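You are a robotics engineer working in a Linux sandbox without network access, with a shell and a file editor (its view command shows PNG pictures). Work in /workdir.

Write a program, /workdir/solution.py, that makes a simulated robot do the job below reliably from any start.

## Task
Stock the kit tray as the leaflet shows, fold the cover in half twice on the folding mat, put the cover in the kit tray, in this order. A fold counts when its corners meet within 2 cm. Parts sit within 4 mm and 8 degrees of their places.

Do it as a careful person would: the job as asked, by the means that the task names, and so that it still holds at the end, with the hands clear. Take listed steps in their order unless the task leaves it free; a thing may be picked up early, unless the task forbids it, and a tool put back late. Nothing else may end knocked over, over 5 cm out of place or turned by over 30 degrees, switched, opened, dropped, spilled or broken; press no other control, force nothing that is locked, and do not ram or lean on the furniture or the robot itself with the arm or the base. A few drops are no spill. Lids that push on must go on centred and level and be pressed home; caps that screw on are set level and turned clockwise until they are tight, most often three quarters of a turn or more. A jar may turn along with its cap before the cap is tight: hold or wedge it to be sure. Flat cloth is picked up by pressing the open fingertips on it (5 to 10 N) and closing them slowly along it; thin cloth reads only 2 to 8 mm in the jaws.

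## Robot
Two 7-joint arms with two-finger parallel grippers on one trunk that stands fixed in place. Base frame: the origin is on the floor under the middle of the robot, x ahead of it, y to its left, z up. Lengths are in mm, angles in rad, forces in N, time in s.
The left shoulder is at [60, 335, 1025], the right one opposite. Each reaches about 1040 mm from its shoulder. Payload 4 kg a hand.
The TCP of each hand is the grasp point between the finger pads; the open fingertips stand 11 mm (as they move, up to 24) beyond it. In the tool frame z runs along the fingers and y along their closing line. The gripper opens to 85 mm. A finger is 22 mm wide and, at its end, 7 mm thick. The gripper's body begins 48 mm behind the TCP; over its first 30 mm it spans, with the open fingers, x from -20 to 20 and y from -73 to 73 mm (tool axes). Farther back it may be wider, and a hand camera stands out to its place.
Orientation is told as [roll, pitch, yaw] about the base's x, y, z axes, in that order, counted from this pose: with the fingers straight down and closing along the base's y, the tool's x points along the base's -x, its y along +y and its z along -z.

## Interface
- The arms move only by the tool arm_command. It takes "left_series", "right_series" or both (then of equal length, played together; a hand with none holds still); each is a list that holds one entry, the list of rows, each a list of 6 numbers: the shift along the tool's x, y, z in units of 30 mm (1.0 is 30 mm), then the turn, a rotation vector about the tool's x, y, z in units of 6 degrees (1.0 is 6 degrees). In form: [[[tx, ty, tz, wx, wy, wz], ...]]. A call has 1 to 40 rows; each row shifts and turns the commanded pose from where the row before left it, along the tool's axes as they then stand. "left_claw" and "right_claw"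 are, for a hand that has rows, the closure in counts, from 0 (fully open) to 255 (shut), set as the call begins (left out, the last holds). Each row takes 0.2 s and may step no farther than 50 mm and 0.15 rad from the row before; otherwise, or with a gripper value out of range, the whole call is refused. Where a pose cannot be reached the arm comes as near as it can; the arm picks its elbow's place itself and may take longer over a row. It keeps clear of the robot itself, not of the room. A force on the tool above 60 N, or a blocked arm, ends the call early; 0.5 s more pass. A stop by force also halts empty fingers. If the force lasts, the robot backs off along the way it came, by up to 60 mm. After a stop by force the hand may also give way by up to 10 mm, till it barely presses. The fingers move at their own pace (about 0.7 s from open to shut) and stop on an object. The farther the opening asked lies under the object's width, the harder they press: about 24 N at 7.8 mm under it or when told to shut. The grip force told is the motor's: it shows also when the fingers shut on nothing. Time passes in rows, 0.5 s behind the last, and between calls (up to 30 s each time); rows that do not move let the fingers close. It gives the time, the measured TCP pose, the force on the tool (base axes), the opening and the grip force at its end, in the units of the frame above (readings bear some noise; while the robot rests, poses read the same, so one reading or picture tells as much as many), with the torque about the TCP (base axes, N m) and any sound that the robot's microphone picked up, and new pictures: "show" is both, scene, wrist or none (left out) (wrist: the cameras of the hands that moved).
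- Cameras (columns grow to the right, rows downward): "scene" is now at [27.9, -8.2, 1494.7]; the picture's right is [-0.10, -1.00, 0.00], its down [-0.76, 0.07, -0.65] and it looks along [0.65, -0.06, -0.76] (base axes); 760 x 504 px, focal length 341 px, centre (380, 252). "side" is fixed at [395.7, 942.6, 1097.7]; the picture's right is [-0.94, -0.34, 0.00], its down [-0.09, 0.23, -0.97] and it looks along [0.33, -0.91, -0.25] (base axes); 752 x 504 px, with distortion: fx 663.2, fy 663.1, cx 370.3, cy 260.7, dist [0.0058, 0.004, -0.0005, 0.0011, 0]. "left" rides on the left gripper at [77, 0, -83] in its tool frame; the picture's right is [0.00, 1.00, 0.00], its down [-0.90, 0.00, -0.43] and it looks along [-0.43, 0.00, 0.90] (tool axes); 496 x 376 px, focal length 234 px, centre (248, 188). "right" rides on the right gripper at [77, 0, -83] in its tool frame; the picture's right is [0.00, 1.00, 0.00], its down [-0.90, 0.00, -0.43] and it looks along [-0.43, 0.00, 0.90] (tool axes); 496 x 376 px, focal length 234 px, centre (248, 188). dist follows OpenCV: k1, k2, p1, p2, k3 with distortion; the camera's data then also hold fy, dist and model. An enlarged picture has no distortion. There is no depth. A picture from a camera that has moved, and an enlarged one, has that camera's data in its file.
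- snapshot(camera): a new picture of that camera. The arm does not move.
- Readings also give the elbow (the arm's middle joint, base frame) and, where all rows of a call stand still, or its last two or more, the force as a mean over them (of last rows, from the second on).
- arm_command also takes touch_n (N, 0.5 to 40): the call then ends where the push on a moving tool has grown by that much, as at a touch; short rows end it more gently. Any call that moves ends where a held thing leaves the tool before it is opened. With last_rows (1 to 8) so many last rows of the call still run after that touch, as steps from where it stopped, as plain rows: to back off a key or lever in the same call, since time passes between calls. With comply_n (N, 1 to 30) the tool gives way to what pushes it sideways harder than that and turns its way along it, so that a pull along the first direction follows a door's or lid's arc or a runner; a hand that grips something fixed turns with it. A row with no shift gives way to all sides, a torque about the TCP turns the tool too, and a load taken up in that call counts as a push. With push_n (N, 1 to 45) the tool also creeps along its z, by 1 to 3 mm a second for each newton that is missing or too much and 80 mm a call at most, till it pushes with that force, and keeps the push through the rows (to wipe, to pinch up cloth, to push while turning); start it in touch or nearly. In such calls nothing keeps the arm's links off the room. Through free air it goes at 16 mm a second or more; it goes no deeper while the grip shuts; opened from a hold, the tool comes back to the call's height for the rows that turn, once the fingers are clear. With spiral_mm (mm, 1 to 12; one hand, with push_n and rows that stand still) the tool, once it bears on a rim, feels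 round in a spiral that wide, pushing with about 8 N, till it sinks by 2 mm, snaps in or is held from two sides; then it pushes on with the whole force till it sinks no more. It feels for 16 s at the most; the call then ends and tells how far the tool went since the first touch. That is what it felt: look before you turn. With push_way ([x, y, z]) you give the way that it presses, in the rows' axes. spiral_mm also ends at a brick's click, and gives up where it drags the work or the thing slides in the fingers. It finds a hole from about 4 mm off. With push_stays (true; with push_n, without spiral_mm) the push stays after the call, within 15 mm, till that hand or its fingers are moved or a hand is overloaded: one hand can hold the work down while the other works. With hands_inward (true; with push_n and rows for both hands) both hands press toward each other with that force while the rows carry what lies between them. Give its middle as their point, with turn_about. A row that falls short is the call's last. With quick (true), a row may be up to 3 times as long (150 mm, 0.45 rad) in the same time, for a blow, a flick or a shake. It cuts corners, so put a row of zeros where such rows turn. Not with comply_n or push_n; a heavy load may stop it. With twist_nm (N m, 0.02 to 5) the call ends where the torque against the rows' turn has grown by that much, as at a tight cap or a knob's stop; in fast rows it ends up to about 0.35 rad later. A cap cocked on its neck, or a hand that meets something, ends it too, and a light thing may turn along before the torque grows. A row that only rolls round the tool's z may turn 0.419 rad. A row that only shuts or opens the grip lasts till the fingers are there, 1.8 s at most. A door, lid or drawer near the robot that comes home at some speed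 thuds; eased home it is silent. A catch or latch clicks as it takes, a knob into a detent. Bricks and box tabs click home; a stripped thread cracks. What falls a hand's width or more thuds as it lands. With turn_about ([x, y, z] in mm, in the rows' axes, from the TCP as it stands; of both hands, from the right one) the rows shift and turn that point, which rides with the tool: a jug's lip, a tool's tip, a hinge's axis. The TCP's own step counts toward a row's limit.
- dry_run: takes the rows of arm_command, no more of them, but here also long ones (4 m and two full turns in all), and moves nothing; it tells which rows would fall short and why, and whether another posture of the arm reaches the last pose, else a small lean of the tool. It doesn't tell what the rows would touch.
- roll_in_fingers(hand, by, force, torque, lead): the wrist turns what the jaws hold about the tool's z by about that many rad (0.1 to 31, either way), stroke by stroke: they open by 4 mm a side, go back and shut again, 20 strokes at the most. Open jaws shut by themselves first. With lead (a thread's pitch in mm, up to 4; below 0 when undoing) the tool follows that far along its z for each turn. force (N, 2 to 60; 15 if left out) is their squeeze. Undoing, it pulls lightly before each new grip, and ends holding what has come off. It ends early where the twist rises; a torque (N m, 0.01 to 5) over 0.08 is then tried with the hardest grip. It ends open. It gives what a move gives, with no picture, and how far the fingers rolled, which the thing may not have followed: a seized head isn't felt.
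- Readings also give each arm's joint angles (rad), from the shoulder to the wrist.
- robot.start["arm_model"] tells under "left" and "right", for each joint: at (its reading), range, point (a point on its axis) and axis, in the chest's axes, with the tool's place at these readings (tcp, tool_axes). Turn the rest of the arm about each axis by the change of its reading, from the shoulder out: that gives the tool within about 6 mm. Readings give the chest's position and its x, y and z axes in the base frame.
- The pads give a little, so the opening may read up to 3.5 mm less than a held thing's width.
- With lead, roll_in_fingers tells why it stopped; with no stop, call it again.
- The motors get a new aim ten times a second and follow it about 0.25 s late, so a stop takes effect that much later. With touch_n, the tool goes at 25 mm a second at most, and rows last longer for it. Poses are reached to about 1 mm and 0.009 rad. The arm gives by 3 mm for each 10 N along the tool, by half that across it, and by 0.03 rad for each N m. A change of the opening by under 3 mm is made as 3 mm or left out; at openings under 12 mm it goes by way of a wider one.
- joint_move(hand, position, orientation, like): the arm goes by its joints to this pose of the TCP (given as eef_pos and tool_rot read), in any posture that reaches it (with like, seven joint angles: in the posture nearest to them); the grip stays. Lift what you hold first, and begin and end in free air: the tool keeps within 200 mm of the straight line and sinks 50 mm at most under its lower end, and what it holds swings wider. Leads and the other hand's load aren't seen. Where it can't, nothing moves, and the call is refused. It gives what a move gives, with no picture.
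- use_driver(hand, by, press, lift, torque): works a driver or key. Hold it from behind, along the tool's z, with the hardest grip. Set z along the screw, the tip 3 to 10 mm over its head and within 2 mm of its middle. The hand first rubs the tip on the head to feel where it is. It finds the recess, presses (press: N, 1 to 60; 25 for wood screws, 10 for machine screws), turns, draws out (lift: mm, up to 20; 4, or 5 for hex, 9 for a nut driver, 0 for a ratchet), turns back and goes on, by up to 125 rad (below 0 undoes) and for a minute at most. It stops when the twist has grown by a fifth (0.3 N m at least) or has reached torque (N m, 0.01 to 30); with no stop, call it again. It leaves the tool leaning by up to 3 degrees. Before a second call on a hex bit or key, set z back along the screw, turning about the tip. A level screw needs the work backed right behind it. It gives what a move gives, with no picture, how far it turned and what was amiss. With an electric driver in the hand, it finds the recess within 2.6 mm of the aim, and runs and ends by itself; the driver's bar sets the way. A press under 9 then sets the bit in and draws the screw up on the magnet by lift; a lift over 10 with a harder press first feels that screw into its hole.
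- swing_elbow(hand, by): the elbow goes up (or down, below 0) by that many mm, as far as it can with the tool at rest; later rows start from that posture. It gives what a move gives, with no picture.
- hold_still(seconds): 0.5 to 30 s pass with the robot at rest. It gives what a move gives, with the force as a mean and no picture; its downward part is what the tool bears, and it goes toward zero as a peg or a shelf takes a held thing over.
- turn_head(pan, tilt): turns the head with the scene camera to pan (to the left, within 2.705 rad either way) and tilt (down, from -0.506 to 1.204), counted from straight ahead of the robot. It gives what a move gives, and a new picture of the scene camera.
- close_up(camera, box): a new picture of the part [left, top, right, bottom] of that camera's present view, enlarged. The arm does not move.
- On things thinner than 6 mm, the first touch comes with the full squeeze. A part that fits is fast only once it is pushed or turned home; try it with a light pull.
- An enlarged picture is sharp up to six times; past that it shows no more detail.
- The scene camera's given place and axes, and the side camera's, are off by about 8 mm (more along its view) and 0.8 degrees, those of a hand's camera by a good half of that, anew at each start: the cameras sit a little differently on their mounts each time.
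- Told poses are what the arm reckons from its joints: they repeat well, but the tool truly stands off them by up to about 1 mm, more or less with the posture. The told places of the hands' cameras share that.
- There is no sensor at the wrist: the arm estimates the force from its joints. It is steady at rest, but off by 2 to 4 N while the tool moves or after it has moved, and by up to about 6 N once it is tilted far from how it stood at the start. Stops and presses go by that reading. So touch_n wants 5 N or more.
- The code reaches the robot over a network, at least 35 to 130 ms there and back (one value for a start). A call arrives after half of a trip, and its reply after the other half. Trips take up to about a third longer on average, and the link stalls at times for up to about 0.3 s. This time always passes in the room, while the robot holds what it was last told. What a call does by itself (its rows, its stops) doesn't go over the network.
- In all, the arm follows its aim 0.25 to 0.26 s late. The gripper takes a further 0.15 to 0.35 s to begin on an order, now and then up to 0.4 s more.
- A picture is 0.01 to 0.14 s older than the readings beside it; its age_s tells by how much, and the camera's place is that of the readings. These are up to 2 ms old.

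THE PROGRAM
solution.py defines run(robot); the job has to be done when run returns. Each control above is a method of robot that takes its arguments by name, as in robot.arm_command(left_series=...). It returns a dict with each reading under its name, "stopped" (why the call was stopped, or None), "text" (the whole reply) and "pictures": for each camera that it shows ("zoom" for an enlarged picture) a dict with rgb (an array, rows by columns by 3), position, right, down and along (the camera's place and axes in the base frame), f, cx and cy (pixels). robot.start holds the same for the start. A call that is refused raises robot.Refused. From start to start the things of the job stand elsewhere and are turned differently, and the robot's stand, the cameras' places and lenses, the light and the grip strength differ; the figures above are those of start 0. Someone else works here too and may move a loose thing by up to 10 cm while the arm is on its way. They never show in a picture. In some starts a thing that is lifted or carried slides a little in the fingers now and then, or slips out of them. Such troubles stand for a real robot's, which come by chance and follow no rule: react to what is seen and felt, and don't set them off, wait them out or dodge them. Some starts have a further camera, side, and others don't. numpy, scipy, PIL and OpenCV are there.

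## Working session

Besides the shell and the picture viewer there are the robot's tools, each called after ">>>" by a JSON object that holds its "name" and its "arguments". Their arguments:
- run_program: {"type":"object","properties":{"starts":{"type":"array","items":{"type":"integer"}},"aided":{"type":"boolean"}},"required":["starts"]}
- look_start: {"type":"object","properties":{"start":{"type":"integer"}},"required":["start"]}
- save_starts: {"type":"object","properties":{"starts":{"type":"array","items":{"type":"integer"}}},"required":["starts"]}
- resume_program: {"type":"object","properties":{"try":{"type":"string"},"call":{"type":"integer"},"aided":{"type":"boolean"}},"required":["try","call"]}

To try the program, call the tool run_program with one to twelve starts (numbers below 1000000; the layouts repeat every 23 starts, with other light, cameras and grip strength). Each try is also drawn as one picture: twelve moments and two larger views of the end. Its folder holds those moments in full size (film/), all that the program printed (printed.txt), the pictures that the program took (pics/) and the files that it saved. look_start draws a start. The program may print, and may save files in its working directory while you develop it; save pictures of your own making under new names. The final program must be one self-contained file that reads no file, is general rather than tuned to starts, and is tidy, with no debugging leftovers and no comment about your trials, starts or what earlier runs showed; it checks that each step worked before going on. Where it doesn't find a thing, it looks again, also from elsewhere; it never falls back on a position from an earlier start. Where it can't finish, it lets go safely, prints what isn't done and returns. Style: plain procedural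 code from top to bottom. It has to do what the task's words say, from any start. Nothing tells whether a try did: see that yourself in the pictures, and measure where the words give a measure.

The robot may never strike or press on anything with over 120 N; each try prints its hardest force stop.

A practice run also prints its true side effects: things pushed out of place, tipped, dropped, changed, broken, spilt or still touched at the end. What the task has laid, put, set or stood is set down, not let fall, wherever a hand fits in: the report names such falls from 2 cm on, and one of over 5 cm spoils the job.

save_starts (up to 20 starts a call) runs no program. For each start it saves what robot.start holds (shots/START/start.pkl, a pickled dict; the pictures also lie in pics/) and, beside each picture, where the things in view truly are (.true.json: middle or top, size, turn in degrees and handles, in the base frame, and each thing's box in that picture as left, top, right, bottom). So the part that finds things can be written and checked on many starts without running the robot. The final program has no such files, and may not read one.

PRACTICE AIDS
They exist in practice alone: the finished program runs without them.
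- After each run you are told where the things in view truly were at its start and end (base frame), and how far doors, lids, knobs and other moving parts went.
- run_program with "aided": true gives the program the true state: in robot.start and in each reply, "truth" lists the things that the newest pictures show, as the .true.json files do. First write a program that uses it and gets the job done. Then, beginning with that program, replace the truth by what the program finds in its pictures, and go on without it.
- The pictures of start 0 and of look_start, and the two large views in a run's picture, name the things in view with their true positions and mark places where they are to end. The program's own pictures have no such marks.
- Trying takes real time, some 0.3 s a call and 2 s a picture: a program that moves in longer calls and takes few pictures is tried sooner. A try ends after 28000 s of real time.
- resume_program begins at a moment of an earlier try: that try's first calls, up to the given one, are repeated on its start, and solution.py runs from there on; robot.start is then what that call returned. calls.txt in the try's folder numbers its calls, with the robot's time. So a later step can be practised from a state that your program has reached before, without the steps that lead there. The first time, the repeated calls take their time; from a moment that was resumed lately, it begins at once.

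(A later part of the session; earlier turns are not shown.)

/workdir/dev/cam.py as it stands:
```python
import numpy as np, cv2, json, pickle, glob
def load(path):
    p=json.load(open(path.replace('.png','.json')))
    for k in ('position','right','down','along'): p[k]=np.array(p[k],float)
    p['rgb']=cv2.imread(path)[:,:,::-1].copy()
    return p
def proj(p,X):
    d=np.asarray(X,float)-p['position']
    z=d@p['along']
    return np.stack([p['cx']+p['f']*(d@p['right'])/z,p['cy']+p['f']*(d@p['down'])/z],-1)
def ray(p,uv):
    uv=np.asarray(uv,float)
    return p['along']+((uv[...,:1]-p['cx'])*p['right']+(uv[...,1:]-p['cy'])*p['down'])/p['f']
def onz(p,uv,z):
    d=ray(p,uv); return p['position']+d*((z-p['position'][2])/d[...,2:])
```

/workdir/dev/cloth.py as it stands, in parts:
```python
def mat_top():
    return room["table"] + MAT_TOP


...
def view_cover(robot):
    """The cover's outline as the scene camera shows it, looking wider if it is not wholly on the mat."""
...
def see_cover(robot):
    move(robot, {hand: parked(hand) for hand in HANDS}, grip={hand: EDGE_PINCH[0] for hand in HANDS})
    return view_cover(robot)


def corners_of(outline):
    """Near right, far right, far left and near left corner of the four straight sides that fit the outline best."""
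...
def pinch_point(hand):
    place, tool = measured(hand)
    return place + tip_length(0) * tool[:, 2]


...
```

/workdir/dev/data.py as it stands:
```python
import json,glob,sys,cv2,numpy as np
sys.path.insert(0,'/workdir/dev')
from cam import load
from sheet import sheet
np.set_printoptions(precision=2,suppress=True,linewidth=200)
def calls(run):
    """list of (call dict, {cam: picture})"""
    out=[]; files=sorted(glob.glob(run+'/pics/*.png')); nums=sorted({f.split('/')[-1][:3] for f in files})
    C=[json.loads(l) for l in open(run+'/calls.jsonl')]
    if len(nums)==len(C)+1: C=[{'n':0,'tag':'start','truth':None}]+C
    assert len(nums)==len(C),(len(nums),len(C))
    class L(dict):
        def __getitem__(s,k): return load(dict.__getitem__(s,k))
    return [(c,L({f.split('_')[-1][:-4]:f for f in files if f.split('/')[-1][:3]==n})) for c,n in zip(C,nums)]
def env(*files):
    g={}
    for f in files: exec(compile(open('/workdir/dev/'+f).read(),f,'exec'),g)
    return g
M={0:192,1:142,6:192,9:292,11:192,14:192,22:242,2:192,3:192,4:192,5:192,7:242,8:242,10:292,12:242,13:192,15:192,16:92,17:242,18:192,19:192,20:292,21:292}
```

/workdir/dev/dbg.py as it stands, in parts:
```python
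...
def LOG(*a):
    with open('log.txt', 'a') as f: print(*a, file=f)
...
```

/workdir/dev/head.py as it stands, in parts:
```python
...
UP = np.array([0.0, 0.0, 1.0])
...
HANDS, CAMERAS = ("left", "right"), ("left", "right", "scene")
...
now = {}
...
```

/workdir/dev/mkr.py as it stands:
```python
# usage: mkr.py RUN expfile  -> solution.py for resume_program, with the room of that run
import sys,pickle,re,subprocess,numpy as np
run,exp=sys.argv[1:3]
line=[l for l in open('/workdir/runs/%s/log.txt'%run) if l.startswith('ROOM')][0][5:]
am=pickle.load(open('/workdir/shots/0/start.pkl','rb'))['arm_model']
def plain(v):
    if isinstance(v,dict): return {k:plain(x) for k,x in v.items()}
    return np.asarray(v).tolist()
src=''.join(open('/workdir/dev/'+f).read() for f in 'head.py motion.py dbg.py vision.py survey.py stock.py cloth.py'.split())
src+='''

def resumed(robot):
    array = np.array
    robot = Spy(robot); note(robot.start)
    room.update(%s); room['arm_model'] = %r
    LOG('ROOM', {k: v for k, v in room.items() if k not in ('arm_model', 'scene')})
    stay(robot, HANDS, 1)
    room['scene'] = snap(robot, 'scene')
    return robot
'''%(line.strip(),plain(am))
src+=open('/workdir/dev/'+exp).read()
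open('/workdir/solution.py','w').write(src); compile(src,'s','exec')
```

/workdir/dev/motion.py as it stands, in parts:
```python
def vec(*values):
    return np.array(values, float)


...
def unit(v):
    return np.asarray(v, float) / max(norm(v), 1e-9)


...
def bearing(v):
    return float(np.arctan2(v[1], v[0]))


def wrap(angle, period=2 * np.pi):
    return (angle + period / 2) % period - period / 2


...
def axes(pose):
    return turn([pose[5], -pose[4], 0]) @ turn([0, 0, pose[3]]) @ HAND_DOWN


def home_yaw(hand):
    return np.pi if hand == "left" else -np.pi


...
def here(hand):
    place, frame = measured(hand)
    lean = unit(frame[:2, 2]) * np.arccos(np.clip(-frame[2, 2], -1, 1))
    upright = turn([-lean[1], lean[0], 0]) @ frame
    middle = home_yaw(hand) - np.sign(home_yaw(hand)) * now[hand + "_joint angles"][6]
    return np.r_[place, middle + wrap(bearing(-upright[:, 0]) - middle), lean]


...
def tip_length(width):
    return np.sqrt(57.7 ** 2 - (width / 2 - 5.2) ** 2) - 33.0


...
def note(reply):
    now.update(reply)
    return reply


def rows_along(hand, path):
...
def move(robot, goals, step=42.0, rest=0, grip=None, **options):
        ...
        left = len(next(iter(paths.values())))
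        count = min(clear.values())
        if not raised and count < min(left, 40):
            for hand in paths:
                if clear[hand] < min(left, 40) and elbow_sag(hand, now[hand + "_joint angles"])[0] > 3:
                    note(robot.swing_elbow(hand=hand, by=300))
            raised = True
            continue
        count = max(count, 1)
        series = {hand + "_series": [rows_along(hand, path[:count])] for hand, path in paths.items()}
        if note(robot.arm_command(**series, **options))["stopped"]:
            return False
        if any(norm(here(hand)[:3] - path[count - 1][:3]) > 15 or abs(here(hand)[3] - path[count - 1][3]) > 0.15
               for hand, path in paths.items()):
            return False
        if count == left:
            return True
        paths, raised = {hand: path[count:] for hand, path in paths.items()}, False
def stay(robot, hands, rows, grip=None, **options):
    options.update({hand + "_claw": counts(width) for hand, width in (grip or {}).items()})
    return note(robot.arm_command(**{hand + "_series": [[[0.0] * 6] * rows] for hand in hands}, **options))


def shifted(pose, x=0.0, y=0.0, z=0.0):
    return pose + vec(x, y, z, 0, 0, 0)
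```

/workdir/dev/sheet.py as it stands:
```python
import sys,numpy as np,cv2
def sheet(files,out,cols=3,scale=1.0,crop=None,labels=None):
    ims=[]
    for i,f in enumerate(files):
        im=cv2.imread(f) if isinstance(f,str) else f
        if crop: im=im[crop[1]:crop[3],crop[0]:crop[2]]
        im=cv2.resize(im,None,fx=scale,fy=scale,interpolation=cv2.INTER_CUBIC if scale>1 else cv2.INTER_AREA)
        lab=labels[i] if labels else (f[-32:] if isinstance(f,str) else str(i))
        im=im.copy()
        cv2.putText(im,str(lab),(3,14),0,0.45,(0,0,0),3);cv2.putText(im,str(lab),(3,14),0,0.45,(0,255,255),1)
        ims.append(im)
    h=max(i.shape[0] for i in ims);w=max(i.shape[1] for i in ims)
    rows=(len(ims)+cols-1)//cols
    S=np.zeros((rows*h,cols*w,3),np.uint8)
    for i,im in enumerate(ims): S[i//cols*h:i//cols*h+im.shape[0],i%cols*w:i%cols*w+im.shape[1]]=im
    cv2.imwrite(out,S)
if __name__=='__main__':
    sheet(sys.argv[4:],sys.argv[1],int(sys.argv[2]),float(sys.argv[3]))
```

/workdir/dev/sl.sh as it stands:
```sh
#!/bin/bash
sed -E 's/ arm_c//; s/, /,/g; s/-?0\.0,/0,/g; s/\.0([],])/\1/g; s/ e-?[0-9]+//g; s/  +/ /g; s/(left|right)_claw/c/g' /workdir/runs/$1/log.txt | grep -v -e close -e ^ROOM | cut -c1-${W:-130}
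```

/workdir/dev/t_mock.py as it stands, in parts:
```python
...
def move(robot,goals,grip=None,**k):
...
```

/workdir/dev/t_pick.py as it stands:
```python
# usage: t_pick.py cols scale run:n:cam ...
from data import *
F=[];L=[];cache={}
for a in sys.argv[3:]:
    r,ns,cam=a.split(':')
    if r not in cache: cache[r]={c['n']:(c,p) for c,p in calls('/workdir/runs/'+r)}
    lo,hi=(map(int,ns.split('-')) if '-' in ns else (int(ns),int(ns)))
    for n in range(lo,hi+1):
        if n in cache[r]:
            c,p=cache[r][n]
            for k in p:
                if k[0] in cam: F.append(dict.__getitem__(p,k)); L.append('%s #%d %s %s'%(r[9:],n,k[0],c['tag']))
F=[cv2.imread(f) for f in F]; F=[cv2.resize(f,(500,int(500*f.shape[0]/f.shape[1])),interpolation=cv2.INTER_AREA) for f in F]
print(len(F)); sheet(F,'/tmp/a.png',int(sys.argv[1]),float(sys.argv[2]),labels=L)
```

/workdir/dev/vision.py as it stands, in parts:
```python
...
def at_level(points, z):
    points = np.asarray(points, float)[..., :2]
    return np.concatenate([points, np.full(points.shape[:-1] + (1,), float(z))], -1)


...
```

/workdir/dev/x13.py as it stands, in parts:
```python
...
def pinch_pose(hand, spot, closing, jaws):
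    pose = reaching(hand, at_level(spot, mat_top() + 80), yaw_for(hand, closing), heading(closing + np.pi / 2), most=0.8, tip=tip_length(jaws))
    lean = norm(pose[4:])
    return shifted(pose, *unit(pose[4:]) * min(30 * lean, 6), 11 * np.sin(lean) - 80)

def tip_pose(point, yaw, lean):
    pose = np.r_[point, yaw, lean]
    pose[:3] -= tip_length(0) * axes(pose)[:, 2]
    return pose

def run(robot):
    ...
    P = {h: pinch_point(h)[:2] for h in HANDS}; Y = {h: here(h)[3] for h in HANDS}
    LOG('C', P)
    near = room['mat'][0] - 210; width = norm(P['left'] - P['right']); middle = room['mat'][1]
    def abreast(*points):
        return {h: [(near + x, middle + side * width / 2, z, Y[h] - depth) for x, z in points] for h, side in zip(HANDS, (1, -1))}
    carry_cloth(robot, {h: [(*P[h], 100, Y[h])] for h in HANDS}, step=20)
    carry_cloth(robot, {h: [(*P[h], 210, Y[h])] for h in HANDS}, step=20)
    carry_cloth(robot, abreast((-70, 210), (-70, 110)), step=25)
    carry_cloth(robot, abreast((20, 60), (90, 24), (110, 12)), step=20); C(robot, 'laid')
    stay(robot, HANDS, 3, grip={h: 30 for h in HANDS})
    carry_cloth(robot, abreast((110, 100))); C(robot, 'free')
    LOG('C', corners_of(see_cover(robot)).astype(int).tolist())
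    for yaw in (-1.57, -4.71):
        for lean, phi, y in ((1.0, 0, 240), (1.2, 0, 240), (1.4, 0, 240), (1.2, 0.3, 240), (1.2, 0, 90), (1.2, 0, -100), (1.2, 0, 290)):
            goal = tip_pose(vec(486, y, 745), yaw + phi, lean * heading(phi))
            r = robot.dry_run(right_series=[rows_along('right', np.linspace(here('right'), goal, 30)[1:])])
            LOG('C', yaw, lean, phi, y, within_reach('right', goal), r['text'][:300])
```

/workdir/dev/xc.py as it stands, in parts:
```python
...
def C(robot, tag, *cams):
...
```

>>> {"name": "resume_program", "arguments": {"try": "011_start7", "call": 78, "aided": true}}

```text
start 7: the program ran to its end; ended at 168 s after 39 calls; force stops 0; side effects: none; picture: runs/025_start7/film.png
truly, at the start (base frame, mm): thread spool middle [624.0, -535.0, 773.0], turned 140.0 degrees; webbing coil middle [547.0, -82.0, 752.0], turned 168.0 degrees; piping reel middle [730.0, -52.0, 752.0], turned 36.0 degrees; webbing coil middle [549.0, -569.0, 752.0], turned 12.0 degrees; piping reel middle [559.0, -190.0, 752.0], turned 18.0 degrees; tack box middle [526.0, -433.0, 762.0], turned -82.0 degrees; cover middle [698.0, 254.0, 765.0], its own corners [[785.0, 289.0, 743.0], [751.0, 159.0, 743.0], [726.0, 219.0, 788.0], [634.0, 323.0, 743.0]], 21% lying open; kit tray top [818.0, -298.0, 744.0], turned -90.0 degrees
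truly, at the end (base frame, mm): thread spool middle [624.0, -535.0, 773.0], turned 140.0 degrees; webbing coil middle [547.0, -82.0, 752.0], turned 168.0 degrees; piping reel middle [730.0, -52.0, 752.0], turned 36.0 degrees; webbing coil middle [549.0, -569.0, 752.0], turned 12.0 degrees; piping reel middle [559.0, -190.0, 752.0], turned 18.0 degrees; tack box middle [526.0, -433.0, 762.0], turned -82.0 degrees; cover middle [541.0, 240.0, 740.0], its own corners [[484.0, 31.0, 719.0], [487.0, 446.0, 718.0], [474.0, 448.0, 715.0], [473.0, 34.0, 720.0]], 45% lying open; folding mat top [718.0, 242.0, 742.0], turned -90.0 degrees; kit tray top [818.0, -298.0, 744.0], turned -90.0 degrees; kit tray middle [778.0, -298.0, 765.0], turned -90.0 degrees
```

```bash
cd /workdir; W=330 dev/sl.sh 025_start7 | grep -v -e '^ cover' -e '^#'; tail -22 runs/025_start7/calls.txt | cut -c1-80
```

```text
C flat 36.5 36.5 [[870,12,758],[865,416,757],[519,421,743],[523,5,743]] [346,347,404,416,534,539]
C left [694.7 393.99] [-175. 178.5]
C right [691.38 31.19] [-174.5 183. ]
C pinched 2.5 36.5 [[870,12,758],[852,421,757],[539,428,743],[522,11,743]] [313,348,409,417,526,531]
C pinched 2.5 2.5 [[856,8,754],[852,421,757],[539,426,743],[536,10,743]] [313,320,413,416,518,524]
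C {'left': array([699.82,394.3 ]),'right': array([697.96, 34.76])}
C laid 2.5 2.5 [[482,31,719],[487,446,717],[474,448,715],[470,34,719]] [12,13,412,414,415,417]
C free 30.4 30.4 [[484,31,719],[487,446,718],[474,448,715],[473,34,720]] [11,13,412,414,415,417]
C [[453,30],[626,36],[628,443],[455,448]]
 ! every row is in reach
C -1.57 1.0 0 240 True every row is in reach
 ! every row is in reach
C -1.57 1.2 0 240 True every row is in reach
 ! every row is in reach
C -1.57 1.4 0 240 True every row is in reach
 ! every row is in reach
C -1.57 1.2 0.3 240 True every row is in reach
 ! every row is in reach
C -1.57 1.2 0 90 True every row is in reach
 ! every row is in reach
C -1.57 1.2 0 -100 True every row is in reach
 ! every row is in reach
C -1.57 1.2 0 290 True every row is in reach
 ! right hand would fall short: row 25,26,27,28,29 (row 25: the arm would meet the robot's body; short by 11.0 mm and 0.035 rad; another posture of the arm reaches the last pose)
C -4.71 1.0 0 240 True right hand would fall short: row 25,26,27,28,29 (row 25: the arm would meet the robot's body; short by 11.0 mm and 0.035 rad; another posture of the arm reaches the last pose)
 ! right hand would fall short: row 20,21,22,23,24,25,26,27,28,29 (row 20: the arm would meet the robot's body; short by 21.0 mm and 0.07 rad; another posture of the arm reaches the last pose)
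C -4.71 1.2 0 240 True right hand would fall short: row 20,21,22,23,24,25,26,27,28,29 (row 20: the arm would meet the robot's body; short by 21.0 mm and 0.07 rad; another posture of the arm reaches the last pose)
 ! right hand would fall short: row 16,17,18,19,20,21,22,23,24,25,26,27,28,29 (row 16: the arm would meet the robot's body; short by 9.0 mm and 0.035 rad; another posture of the arm reaches the last pose)
C -4.71 1.4 0 240 True right hand would fall short: row 16,17,18,19,20,21,22,23,24,25,26,27,28,29 (row 16: the arm would meet the robot's body; short by 9.0 mm and 0.035 rad; another posture of the arm reaches the last pose)
 ! every row is in reach
C -4.71 1.2 0.3 240 True every row is in reach
 ! every row is in reach
C -4.71 1.2 0 90 True every row is in reach
 ! every row is in reach
C -4.71 1.2 0 -100 True every row is in reach
 ! right hand would fall short: row 20,21,22,23,24,25,26,27,28,29 (row 20: the arm would meet the robot's body; short by 6.0 mm and 0.017 rad; another posture of the arm reaches the last pose)
C -4.71 1.2 0 290 True right hand would fall short: row 20,21,22,23,24,25,26,27,28,29 (row 20: the arm would meet the robot's body; short by 6.0 mm and 0.017 rad; another posture of the arm reaches the last pose)
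96 160.1 s arm_command
97 160.2 s close_up
98 161.9 s arm_command
99 163.1 s arm_command
100 163.2 s close_up
101 166.3 s arm_command
102 166.4 s close_up
103 166.6 s close_up
104 166.8 s dry_run
105 166.9 s dry_run
106 167.0 s dry_run
107 167.1 s dry_run
108 167.2 s dry_run
109 167.3 s dry_run
110 167.3 s dry_run
111 167.4 s dry_run
112 167.5 s dry_run
113 167.6 s dry_run
114 167.7 s dry_run
115 167.8 s dry_run
116 167.9 s dry_run
117 168.0 s dry_run
```

```bash
cd /workdir
cat >> dev/xc.py <<'E'

def lip_pose(point, lean, jaws, yaw=-np.pi / 2):
    """lower finger's pad edge at the point"""
    pose = np.r_[point, yaw, lean, 0]
    pose[:3] += -tip_length(jaws) * axes(pose)[:, 2] + jaws / 2 * vec(np.cos(lean), 0, np.sin(lean))
    return pose
E
(cat dev/xc.py; cat <<'E'

def run(robot):
    robot = resumed(robot); y = 240; lean = 1.2; jaws = 50
    move(robot, {'right': [lip_pose(vec(430, y - 150, 860), lean, jaws), lip_pose(vec(445, y, 760), lean, jaws), lip_pose(vec(450, y, 700), lean, jaws)]}, grip={'right': jaws}, rest=2); C(robot, 'pre', 'right')
    move(robot, {'right': lip_pose(vec(450, y - 300, 700), lean, jaws)}, rest=2); C(robot, 'beside', 'right')
    move(robot, {'right': lip_pose(vec(470, y - 300, 730), lean, jaws)}, rest=2)
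    move(robot, {'right': lip_pose(vec(500, y - 300, 730), lean, jaws)}, step=4, touch_n=5); C(robot, 'touch', 'right')
    p = here('right'); LOG('C', p[:3] + tip_length(jaws) * axes(p)[:, 2] - jaws / 2 * vec(np.cos(lean), 0, np.sin(lean)))
    move(robot, {'right': [lip_pose(vec(450, y - 300, 700), lean, jaws), lip_pose(vec(450, y, 700), lean, jaws)]})
E
) > dev/x14.py; python dev/mkr.py 011_start7 x14.py
```

```text
(no output)
```

>>> {"name": "resume_program", "arguments": {"try": "025_start7", "call": 103, "aided": true}}

```text
start 7: the program ran to its end; ended at 192 s after 14 calls; force stops 0; side effects: none; picture: runs/026_start7/film.png
truly, at the start (base frame, mm): thread spool middle [624.0, -535.0, 773.0], turned 140.0 degrees; webbing coil middle [547.0, -82.0, 752.0], turned 168.0 degrees; piping reel middle [730.0, -52.0, 752.0], turned 36.0 degrees; webbing coil middle [549.0, -569.0, 752.0], turned 12.0 degrees; piping reel middle [559.0, -190.0, 752.0], turned 18.0 degrees; tack box middle [526.0, -433.0, 762.0], turned -82.0 degrees; cover middle [698.0, 254.0, 765.0], its own corners [[785.0, 289.0, 743.0], [751.0, 159.0, 743.0], [726.0, 219.0, 788.0], [634.0, 323.0, 743.0]], 21% lying open; kit tray top [818.0, -298.0, 744.0], turned -90.0 degrees
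truly, at the end (base frame, mm): thread spool middle [624.0, -535.0, 773.0], turned 140.0 degrees; webbing coil middle [547.0, -82.0, 752.0], turned 168.0 degrees; piping reel middle [730.0, -52.0, 752.0], turned 36.0 degrees; webbing coil middle [549.0, -569.0, 752.0], turned 12.0 degrees; piping reel middle [559.0, -190.0, 752.0], turned 18.0 degrees; tack box middle [526.0, -433.0, 762.0], turned -82.0 degrees; cover middle [541.0, 240.0, 740.0], its own corners [[484.0, 31.0, 719.0], [487.0, 446.0, 718.0], [474.0, 448.0, 715.0], [473.0, 34.0, 720.0]], 45% lying open; folding mat top [718.0, 242.0, 742.0], turned -90.0 degrees; kit tray top [818.0, -298.0, 744.0], turned -90.0 degrees; kit tray middle [778.0, -298.0, 765.0], turned -90.0 degrees
```

```bash
cd /workdir; W=200 dev/sl.sh 026_start7 | grep -v -e '^ cover'; cd dev; python t_pick.py 3 1.2 026_start7:3-80:lrz
```

```text
#1 167.4 1 |l [429.7,599.6,999.9] r[0,0,-3.14] F[1.2,-0.6,0.2] w36.5 |r [431.1,-300.3,1000.9] r[0,0,-3.14] F[-3.2,1.7,-1.4] w36.5
#3 174.2 30 c=105 |r [438.9,239.1,728.7] r[1.2,0,-1.57] F[-0.3,1.2,0.9] w50.4
C pre 36.5 50.4 [[484,31,719],[487,446,718],[474,448,715],[473,34,720]] [11,13,412,414,415,417]
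#5 176.9 10 |r [439.2,-60.2,731.9] r[1.2,0,-1.57] F[-2.1,2.8,2.2] w50.4
C beside 36.5 50.4 [[484,31,719],[487,446,718],[474,448,715],[473,34,720]] [11,13,412,414,415,417]
#7 184.4 34 |r [454.1,-59.4,752.8] r[-0.39,1.17,2.72] F[-0.9,2.4,1.7] w50.4
#8 186.3 swing hand=right by=300 |r [454.2,-59.3,753] r[-0.4,1.17,2.71] F[-1.9,2.2,1.7] w50.4
 ! right hand out of reach,approached as far as the arm can: row 1
#9 188.5 15 |r [457.1,-59.9,756.5] r[1.05,0.74,-1.93] F[-0.2,1.2,2.2] w50.4
 ! right hand out of reach,approached as far as the arm can: row 8 (row 8: the arm would meet the robot's body; short by 1.0 mm and 0.14 rad)
#10 189.5 swing hand=right by=300 |r [457.2,-60.1,756.4] r[1.05,0.74,-1.93] F[0,1.1,2.1] w50.4
 ! right hand out of reach,approached as far as the arm can: row 1
#11 190.4 4 touch_n=5 |r [457.2,-60.1,756.4] r[1.05,0.74,-1.93] F[-0.2,1,2.1] w50.4
 ! right hand out of reach,approached as far as the arm can: row 1 (row 1: the arm would meet the robot's body; short by 3.0 mm and 0.087 rad)
C touch 36.5 50.4 [[484,31,719],[487,446,718],[474,448,715],[473,34,720]] [11,13,412,414,415,417]
C [467.87 -60. 725.35]
#13 191.4 swing hand=right by=300 |r [457.2,-60.1,756.4] r[1.05,0.74,-1.93] F[-0.1,1.1,2.2] w50.4
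 ! right hand out of reach,approached as far as the arm can: row 1
#14 192.2 4 |r [457.2,-60.1,756.4] r[1.05,0.74,-1.93] F[-0.2,1.2,2.1] w50.4
 ! right hand out of reach,approached as far as the arm can: row 1 (row 1: the arm would meet the robot's body; short by 4.0 mm and 0.122 rad)
3
```

View /tmp/a.png

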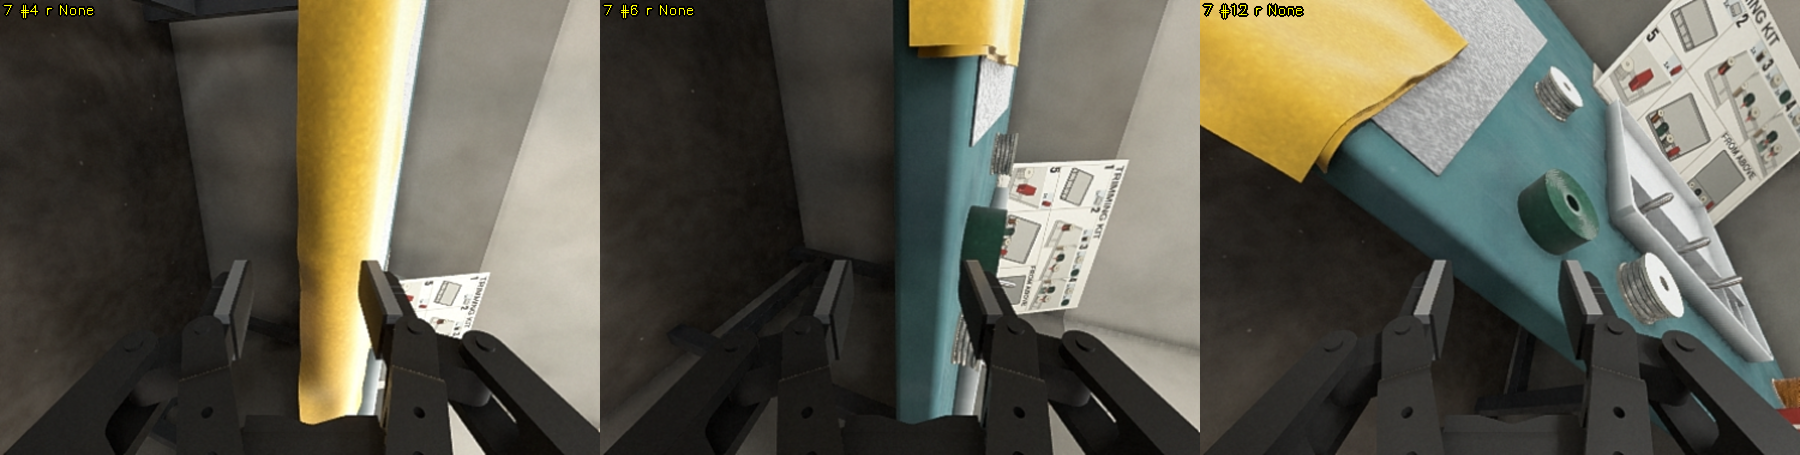

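```bash
cd /workdir; python - <<'E'
s=open('dev/motion.py').read()
s=s.replace('''    middle = home_yaw(hand) - np.sign(home_yaw(hand)) * now[hand + "_joint angles"][6]
    return np.r_[place, middle + wrap(bearing(-upright[:, 0]) - middle), lean]
''','''    last = now.get(hand + "_yaw", home_yaw(hand) - np.sign(home_yaw(hand)) * now[hand + "_joint angles"][6])
    return np.r_[place, last + wrap(bearing(-upright[:, 0]) - last), lean]
''')
s=s.replace('''    now.update(reply)
    return reply
''','''    now.update(reply)
    now.update({hand + "_yaw": here(hand)[3] for hand in HANDS})
    return reply
''')
s=s.replace('''        count = max(count, 1)
''','''        count = max(min([count] + [sum(abs(pose[3] - here(hand)[3]) < 2.9 for pose in path) for hand, path in paths.items()]), 1)
''')
open('dev/motion.py','w').write(s)
t=open('dev/x13.py').read(); t=t[t.index('def run(robot)'):t.index("    for yaw in (-1.57")]
t=t.replace("(20, 60), (90, 24), (110, 12)","(20, 60), (100, 24), (120, 12)").replace("abreast((110, 100))","abreast((120, 100))")
t+='''    second(robot)
'''
open('dev/x15b.py','w').write('''
def second(robot):
    c = corners_of(view_cover(robot)); C(robot, 'strip'); lean = 1.2; jaws = 56; OFF = 12
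    along = unit(c[2:].mean(0) - c[:2].mean(0)); depth = vec(along[1], -along[0])
    y = c[[0, 3], 1].mean() + OFF; far_mid = c[[1, 2]].mean(0)
    move(robot, {'right': [lip_pose(vec(430, y - 150, 860), lean, jaws), lip_pose(vec(440, y, 760), lean, jaws), lip_pose(vec(450, y, 714), lean, jaws)]}, grip={'right': jaws}, rest=2); C(robot, 'pre', 'right')
    move(robot, {'right': lip_pose(vec(478, y, 714), lean, jaws)}, step=15)
    move(robot, {'right': lip_pose(vec(500, y, 714), lean, jaws)}, step=3, touch_n=5); C(robot, 'touch', 'right')
    p = here('right'); lip = p[:3] + tip_length(jaws) * axes(p)[:, 2] - jaws / 2 * vec(np.cos(lean), 0, np.sin(lean)); LOG('C', lip)
    x = lip[0] - 2
    move(robot, {'right': [lip_pose(vec(x, y, 714), lean, jaws), lip_pose(vec(x, y, 738), lean, jaws)]}, step=8); C(robot, 'under', 'right')
    move(robot, {'right': [lip_pose(vec(x, y, 749), lean, jaws), lip_pose(vec(x + 5, y, 751), lean, jaws)]}, step=8); C(robot, 'lifted', 'right')
    for w in (40, 26, 13, 0):
        move(robot, {'right': lip_pose(vec(x + 5, y, 751), lean, w)}, grip={'right': w}, rest=1)
    stay(robot, ['right'], 2); C(robot, 'shut', 'right')
    R = pinch_point('right'); ry = here('right')[3]; jaws = 36
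    pose = pinch_pose('left', far_mid - 26 * depth, bearing(along), jaws)
    move(robot, {'left': [shifted(pose, y=100, z=160), shifted(pose, z=40), shifted(pose, z=8)]}, grip={'left': jaws})
    press = dict(push_n=float(8 + np.clip(now["left_force"][2], -2, 4)), push_way=(axes(pose).T @ -UP).tolist())
    stay(robot, ['left'], 7, **press)
    stay(robot, ['left'], 4, grip={'left': 0}, **press); C(robot, 'pinched', 'right')
    L = pinch_point('left'); ly = here('left')[3]; LOG('C', L, R)
    def pair(*points):
        return {'left': [tip_pose(at_level(L[:2] + (dx, dy), mat_top() + z), ly, vec(0, 0)) for dx, dy, z, a in points],
                'right': [tip_pose(at_level(R[:2] + (dx, dy), mat_top() + z + 10), ry, vec(a, 0)) for dx, dy, z, a in points]}
    move(robot, pair((0, 0, 20, 1.2), (30, 0, 120, 1.2)), step=20); C(robot, 'half', 'right', 'z')
    move(robot, pair((70, 30, 240, 1.2)), step=20, rest=3); C(robot, 'up', 'z')
    move(robot, pair((70, 20, 215, 1.2), (70, -110, 115, 1.1)), step=15); C(robot, 'trail', 'z')
    move(robot, pair((70, -205, 40, 1.0), (70, -235, 12, 1.0)), step=15); C(robot, 'laid', 'z', 'right')
    stay(robot, ['right'], 3, grip={'right': 14})
    p = here('right'); move(robot, {'right': [shifted(p, x=-35, z=10), shifted(p, x=-60, z=80)]}, step=12); C(robot, 'out', 'right')
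    stay(robot, ['left'], 3, grip={'left': 30})
    move(robot, {'left': shifted(here('left'), z=100)}); C(robot, 'free', 'left')
    LOG('C', corners_of(see_cover(robot)).astype(int).tolist())
''')
open('dev/x15.py','w').write(open('dev/xc.py').read()+open('dev/x15b.py').read()+'\n'+t)
E
python dev/mkr.py 011_start7 x15.py
```

```text
(no output)
```

>>> {"name": "resume_program", "arguments": {"try": "011_start7", "call": 78, "aided": true}}

```text
start 7: the program ran to its end; ended at 226 s after 65 calls; force stops 0; side effects: none; picture: runs/027_start7/film.png
truly, at the start (base frame, mm): thread spool middle [624.0, -535.0, 773.0], turned 140.0 degrees; webbing coil middle [547.0, -82.0, 752.0], turned 168.0 degrees; piping reel middle [730.0, -52.0, 752.0], turned 36.0 degrees; webbing coil middle [549.0, -569.0, 752.0], turned 12.0 degrees; piping reel middle [559.0, -190.0, 752.0], turned 18.0 degrees; tack box middle [526.0, -433.0, 762.0], turned -82.0 degrees; cover middle [698.0, 254.0, 765.0], its own corners [[785.0, 289.0, 743.0], [751.0, 159.0, 743.0], [726.0, 219.0, 788.0], [634.0, 323.0, 743.0]], 21% lying open; kit tray top [818.0, -298.0, 744.0], turned -90.0 degrees
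truly, at the end (base frame, mm): thread spool middle [624.0, -535.0, 773.0], turned 140.0 degrees; webbing coil middle [547.0, -82.0, 752.0], turned 168.0 degrees; piping reel middle [730.0, -52.0, 752.0], turned 36.0 degrees; webbing coil middle [549.0, -569.0, 752.0], turned 12.0 degrees; piping reel middle [559.0, -190.0, 752.0], turned 18.0 degrees; tack box middle [526.0, -433.0, 762.0], turned -82.0 degrees; cover middle [616.0, 84.0, 748.0], its own corners [[549.0, 180.0, 743.0], [526.0, 183.0, 743.0], [524.0, 194.0, 749.0], [530.0, 160.0, 743.0]], 27% lying open; folding mat top [718.0, 242.0, 742.0], turned -90.0 degrees; kit tray top [818.0, -298.0, 744.0], turned -90.0 degrees; kit tray middle [778.0, -298.0, 765.0], turned -90.0 degrees
```

```bash
cd /workdir; W=170 dev/sl.sh 027_start7 | grep -E '^(==|C| !)|touch'; cd dev; python t_pick.py 4 0.9 027_start7:27-90:lrz
```

```text
C flat 36.5 36.5 [[870,12,758],[865,416,757],[519,421,743],[523,5,743]] [346,347,404,416,534,539]
C left [694.7 393.99] [-175. 178.5]
C right [691.38 31.19] [-174.5 183. ]
C pinched 2.5 36.5 [[870,12,758],[851,421,757],[538,428,743],[522,10,743]] [313,348,409,418,526,532]
C pinched 2.5 2.1 [[857,8,754],[852,421,757],[538,425,743],[537,10,743]] [314,320,413,415,518,525]
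C {'left': array([699.47,394.22]),'right': array([698.86, 34.66])}
C laid 2.5 2.1 [[481,33,726],[485,446,726],[470,446,730],[470,33,733]] [13,15,413,413,413,413]
C free 30.4 30.0 [[482,33,725],[486,446,725],[471,446,729],[471,33,731]] [12,15,413,413,413,413]
C [[455,31],[635,34],[637,443],[457,447]]
C strip 36.5 35.9 [[482,33,725],[486,446,725],[471,446,729],[471,33,731]] [12,15,413,413,413,413]
C pre 36.5 56.0 [[482,33,725],[486,446,725],[471,446,729],[471,33,731]] [12,15,413,413,413,413]
#32 176.8 8 touch_n=5 |r [480.6,252.4,748] r[1.2,0,-1.57] F[-3.1,1.8,3] w56.0
 ! stopped in row 7 (right hand): the force on the tool changed by as much as was asked; the commanded pose now lies on the row's line,as far along as the tool got
C touch 36.5 56.0 [[483,33,725],[486,446,725],[472,446,728],[471,33,731]] [13,14,413,413,413,413]
C [489.09 252.4 714.64]
C under 36.5 56.0 [[480,34,725],[485,445,725],[470,445,728],[470,34,731]] [11,15,411,411,411,411]
C lifted 36.5 56.0 [[477,35,725],[483,442,725],[469,442,728],[469,36,731]] [10,14,406,406,407,407]
C shut 36.5 4.0 [[479,36,724],[485,443,725],[470,443,728],[470,36,729]] [10,15,407,407,407,407]
C pinched 3.2 4.0 [[482,39,726],[486,440,726],[474,439,735],[472,40,735]] [13,15,399,400,400,401]
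C [611.37 238.73 744.04] [492.02 251.41 751.18]
C half 2.9 4.0 [[480,119,739],[477,346,731],[462,363,746],[480,121,741]] [2,27,225,227,242,244]
C up 2.9 4.0 [[550,276,800],[511,314,839],[494,329,845],[529,251,812]] [23,34,66,70,89,91]
C trail 2.9 4.0 [[540,202,743],[528,180,743],[498,207,742],[528,169,743]] [11,25,35,40,42,48]
C laid 2.9 4.0 [[549,180,743],[526,183,743],[524,194,749],[530,159,743]] [12,23,24,28,29,36]
C out 2.5 14.1 [[549,180,743],[526,183,743],[524,195,750],[530,160,743]] [14,23,23,27,29,36]
C free 30.4 14.1 [[549,180,743],[526,183,743],[524,194,749],[530,160,743]] [12,23,23,27,29,35]
C [[529,-23],[704,-12],[716,200],[529,194]]
17
```

View /tmp/a.png

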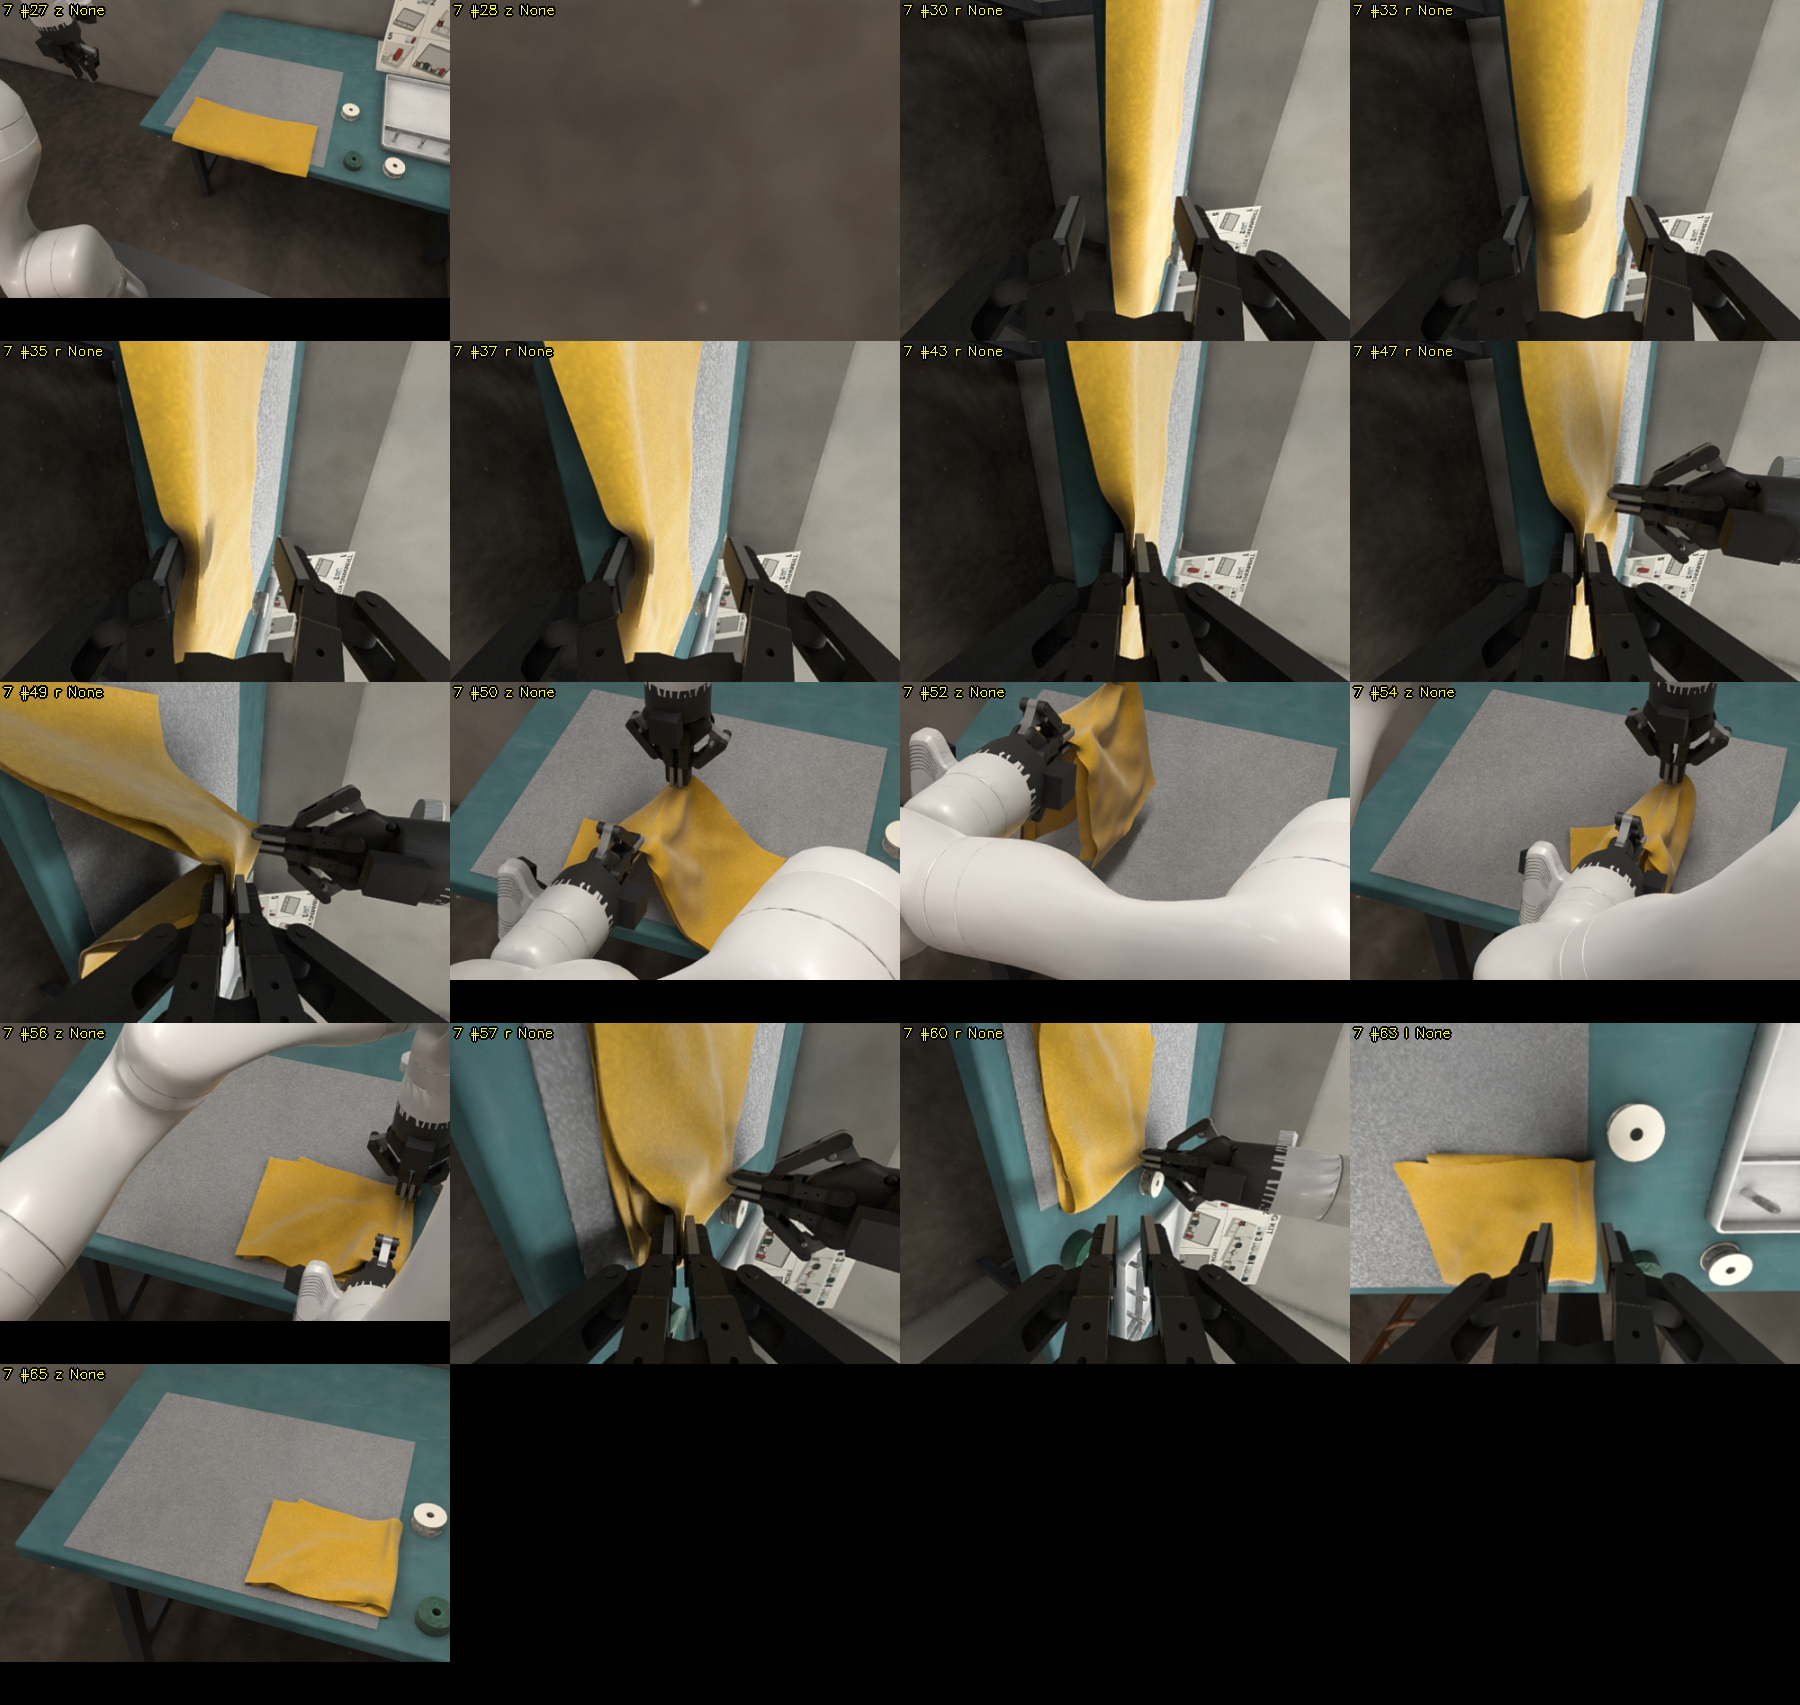

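```bash
cd /workdir
grep -E 'cover|^#(4[4-9]|5[0-9])' runs/027_start7/log.txt | tail -24 | cut -c1-150; grep -n . runs/027_start7/calls.txt | sed -n '100,145p' | cut -d: -f2 | tr '\n' ';'; python - <<'E'
import sys; sys.path.insert(0,'/workdir/dev')
from data import *
c={c['n']:p for c,p in calls('/workdir/runs/027_start7')}
g=lambda n,k,box:cv2.resize((lambda im:im[int(box[1]*im.shape[0]):int(box[3]*im.shape[0]),int(box[0]*im.shape[1]):int(box[2]*im.shape[1])])(cv2.imread(dict.__getitem__(c[n],k))),(600,600),interpolation=cv2.INTER_CUBIC)
cv2.imwrite('/tmp/a.png',np.hstack([g(57,'right',(.2,0,.8,.8)),g(60,'right',(.15,0,.65,.66)),g(65,'zoom',(.5,.3,.95,.95))]))
E
```

```text
#45 191.9 arm_c 7 push_n=10.6 |l [610.9, 239.5, 767.4] r[0.0, 0.0, 3.14] F[-2.8, 1.3, 11.1] w36.5 e269
      cover [[480, 36, 724], [485, 443, 725], [469, 443, 728], [470, 36, 729]] 0.47 760.0
#46 198.1 arm_c 4 push_n=10.6 left_claw=255 |l [611.3, 238.8, 768.5] r[0.0, 0.0, 3.14] F[-3.2, -1.3, 11.9] w3.2 e269
      cover [[482, 39, 726], [486, 440, 726], [474, 439, 735], [472, 40, 735]] 0.46 761.0
#48 200.4 arm_c 8 |l [640.8, 238.7, 881.5] r[-0.0, 0.0, 3.14] F[-1.6, -0.3, 1.2] w2.9 e274 |r [499.2, 251.5, 881.0] r[1.2, 0.0, -1.57] F[0.7, 0.9, -0.
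      cover [[480, 119, 739], [476, 346, 732], [462, 363, 746], [480, 121, 741]] 0.32 881.0
      cover [[480, 119, 739], [477, 346, 731], [462, 363, 746], [480, 121, 741]] 0.32 880.0
#50  close camera=scene box=[282, 190, 465, 315]
#51 206.4 arm_c 10 |l [681.3, 268.6, 1006.5] r[-0.0, -0.0, 3.14] F[-2.8, -1.7, 0.4] w2.9 e405 |r [538.5, 282.3, 1000.3] r[1.2, -0.0, -1.57] F[0.2, 2.5
      cover [[550, 274, 800], [511, 314, 839], [494, 330, 845], [529, 247, 812]] 0.11 1000.0
#52  close camera=scene box=[282, 190, 465, 315]
      cover [[550, 276, 800], [511, 314, 839], [494, 329, 845], [529, 251, 812]] 0.11 1000.0
#53 209.9 arm_c 13 |l [681.8, 128.3, 881.5] r[-0.0, -0.0, 3.14] F[-0.9, 0.4, 0.8] w2.9 e333 |r [540.6, 142.0, 878.4] r[1.11, 0.0, -1.57] F[1.5, 2.3, 2
      cover [[540, 202, 743], [528, 180, 743], [498, 207, 741], [528, 169, 743]] 0.17 878.0
#54  close camera=scene box=[282, 190, 465, 315]
      cover [[540, 202, 743], [528, 180, 743], [498, 207, 742], [528, 169, 743]] 0.17 878.0
#55 213.0 arm_c 12 |l [681.6, 4.0, 779.6] r[0.0, 0.0, 3.14] F[-2.2, 0.3, 1.0] w2.9 e222 |r [542.0, 16.9, 777.4] r[1.0, 0.0, -1.57] F[0.4, 2.0, 1.2] w4
      cover [[549, 180, 743], [526, 183, 743], [524, 194, 749], [530, 159, 743]] 0.26 776.0
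#56  close camera=scene box=[282, 190, 465, 315]
#58 214.8 arm_c 3 right_claw=213 |r [541.1, 17.7, 777.7] r[1.0, 0.0, -1.57] F[-1.2, 3.0, 0.8] w14.1 e-61
      cover [[549, 180, 743], [526, 183, 743], [524, 194, 750], [530, 160, 743]] 0.26 778.0
#59 217.7 arm_c 11 |r [481.3, 16.8, 857.9] r[1.0, 0.0, -1.57] F[0.0, 1.3, 1.2] w14.1 e-90
      cover [[549, 180, 743], [526, 183, 743], [524, 195, 750], [530, 160, 743]] 0.27 770.0
      cover [[549, 180, 743], [526, 183, 743], [524, 194, 749], [530, 160, 743]] 0.27 769.0
100 163.2 s close_up;101 166.3 s arm_command;102 166.4 s close_up;103 166.6 s close_up;104 166.8 s close_up;105 167.0 s close_up;106 167.1 s close_up;107 173.8 s arm_command;108 173.8 s snapshot;109 174.8 s arm_command;110 176.8 s arm_command;111 176.9 s snapshot;112 178.5 s arm_command;113 178.6 s snapshot;114 180.0 s arm_command;115 180.1 s snapshot;116 181.1 s arm_command;117 182.6 s arm_command;118 184.0 s arm_command;119 185.6 s arm_command;120 186.5 s arm_command;121 186.6 s snapshot;122 190.0 s arm_command;123 191.9 s arm_command;124 198.1 s arm_command;125 198.2 s snapshot;126 200.4 s arm_command;127 200.5 s snapshot;128 200.6 s close_up;129 206.4 s arm_command;130 206.5 s close_up;131 209.9 s arm_command;132 210.0 s close_up;133 213.0 s arm_command;134 213.1 s close_up;135 213.2 s snapshot;136 214.8 s arm_command;137 217.7 s arm_command;138 217.8 s snapshot;139 219.7 s arm_command;140 220.8 s arm_command;141 220.9 s snapshot;142 225.8 s arm_command;143 225.8 s close_up;
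```

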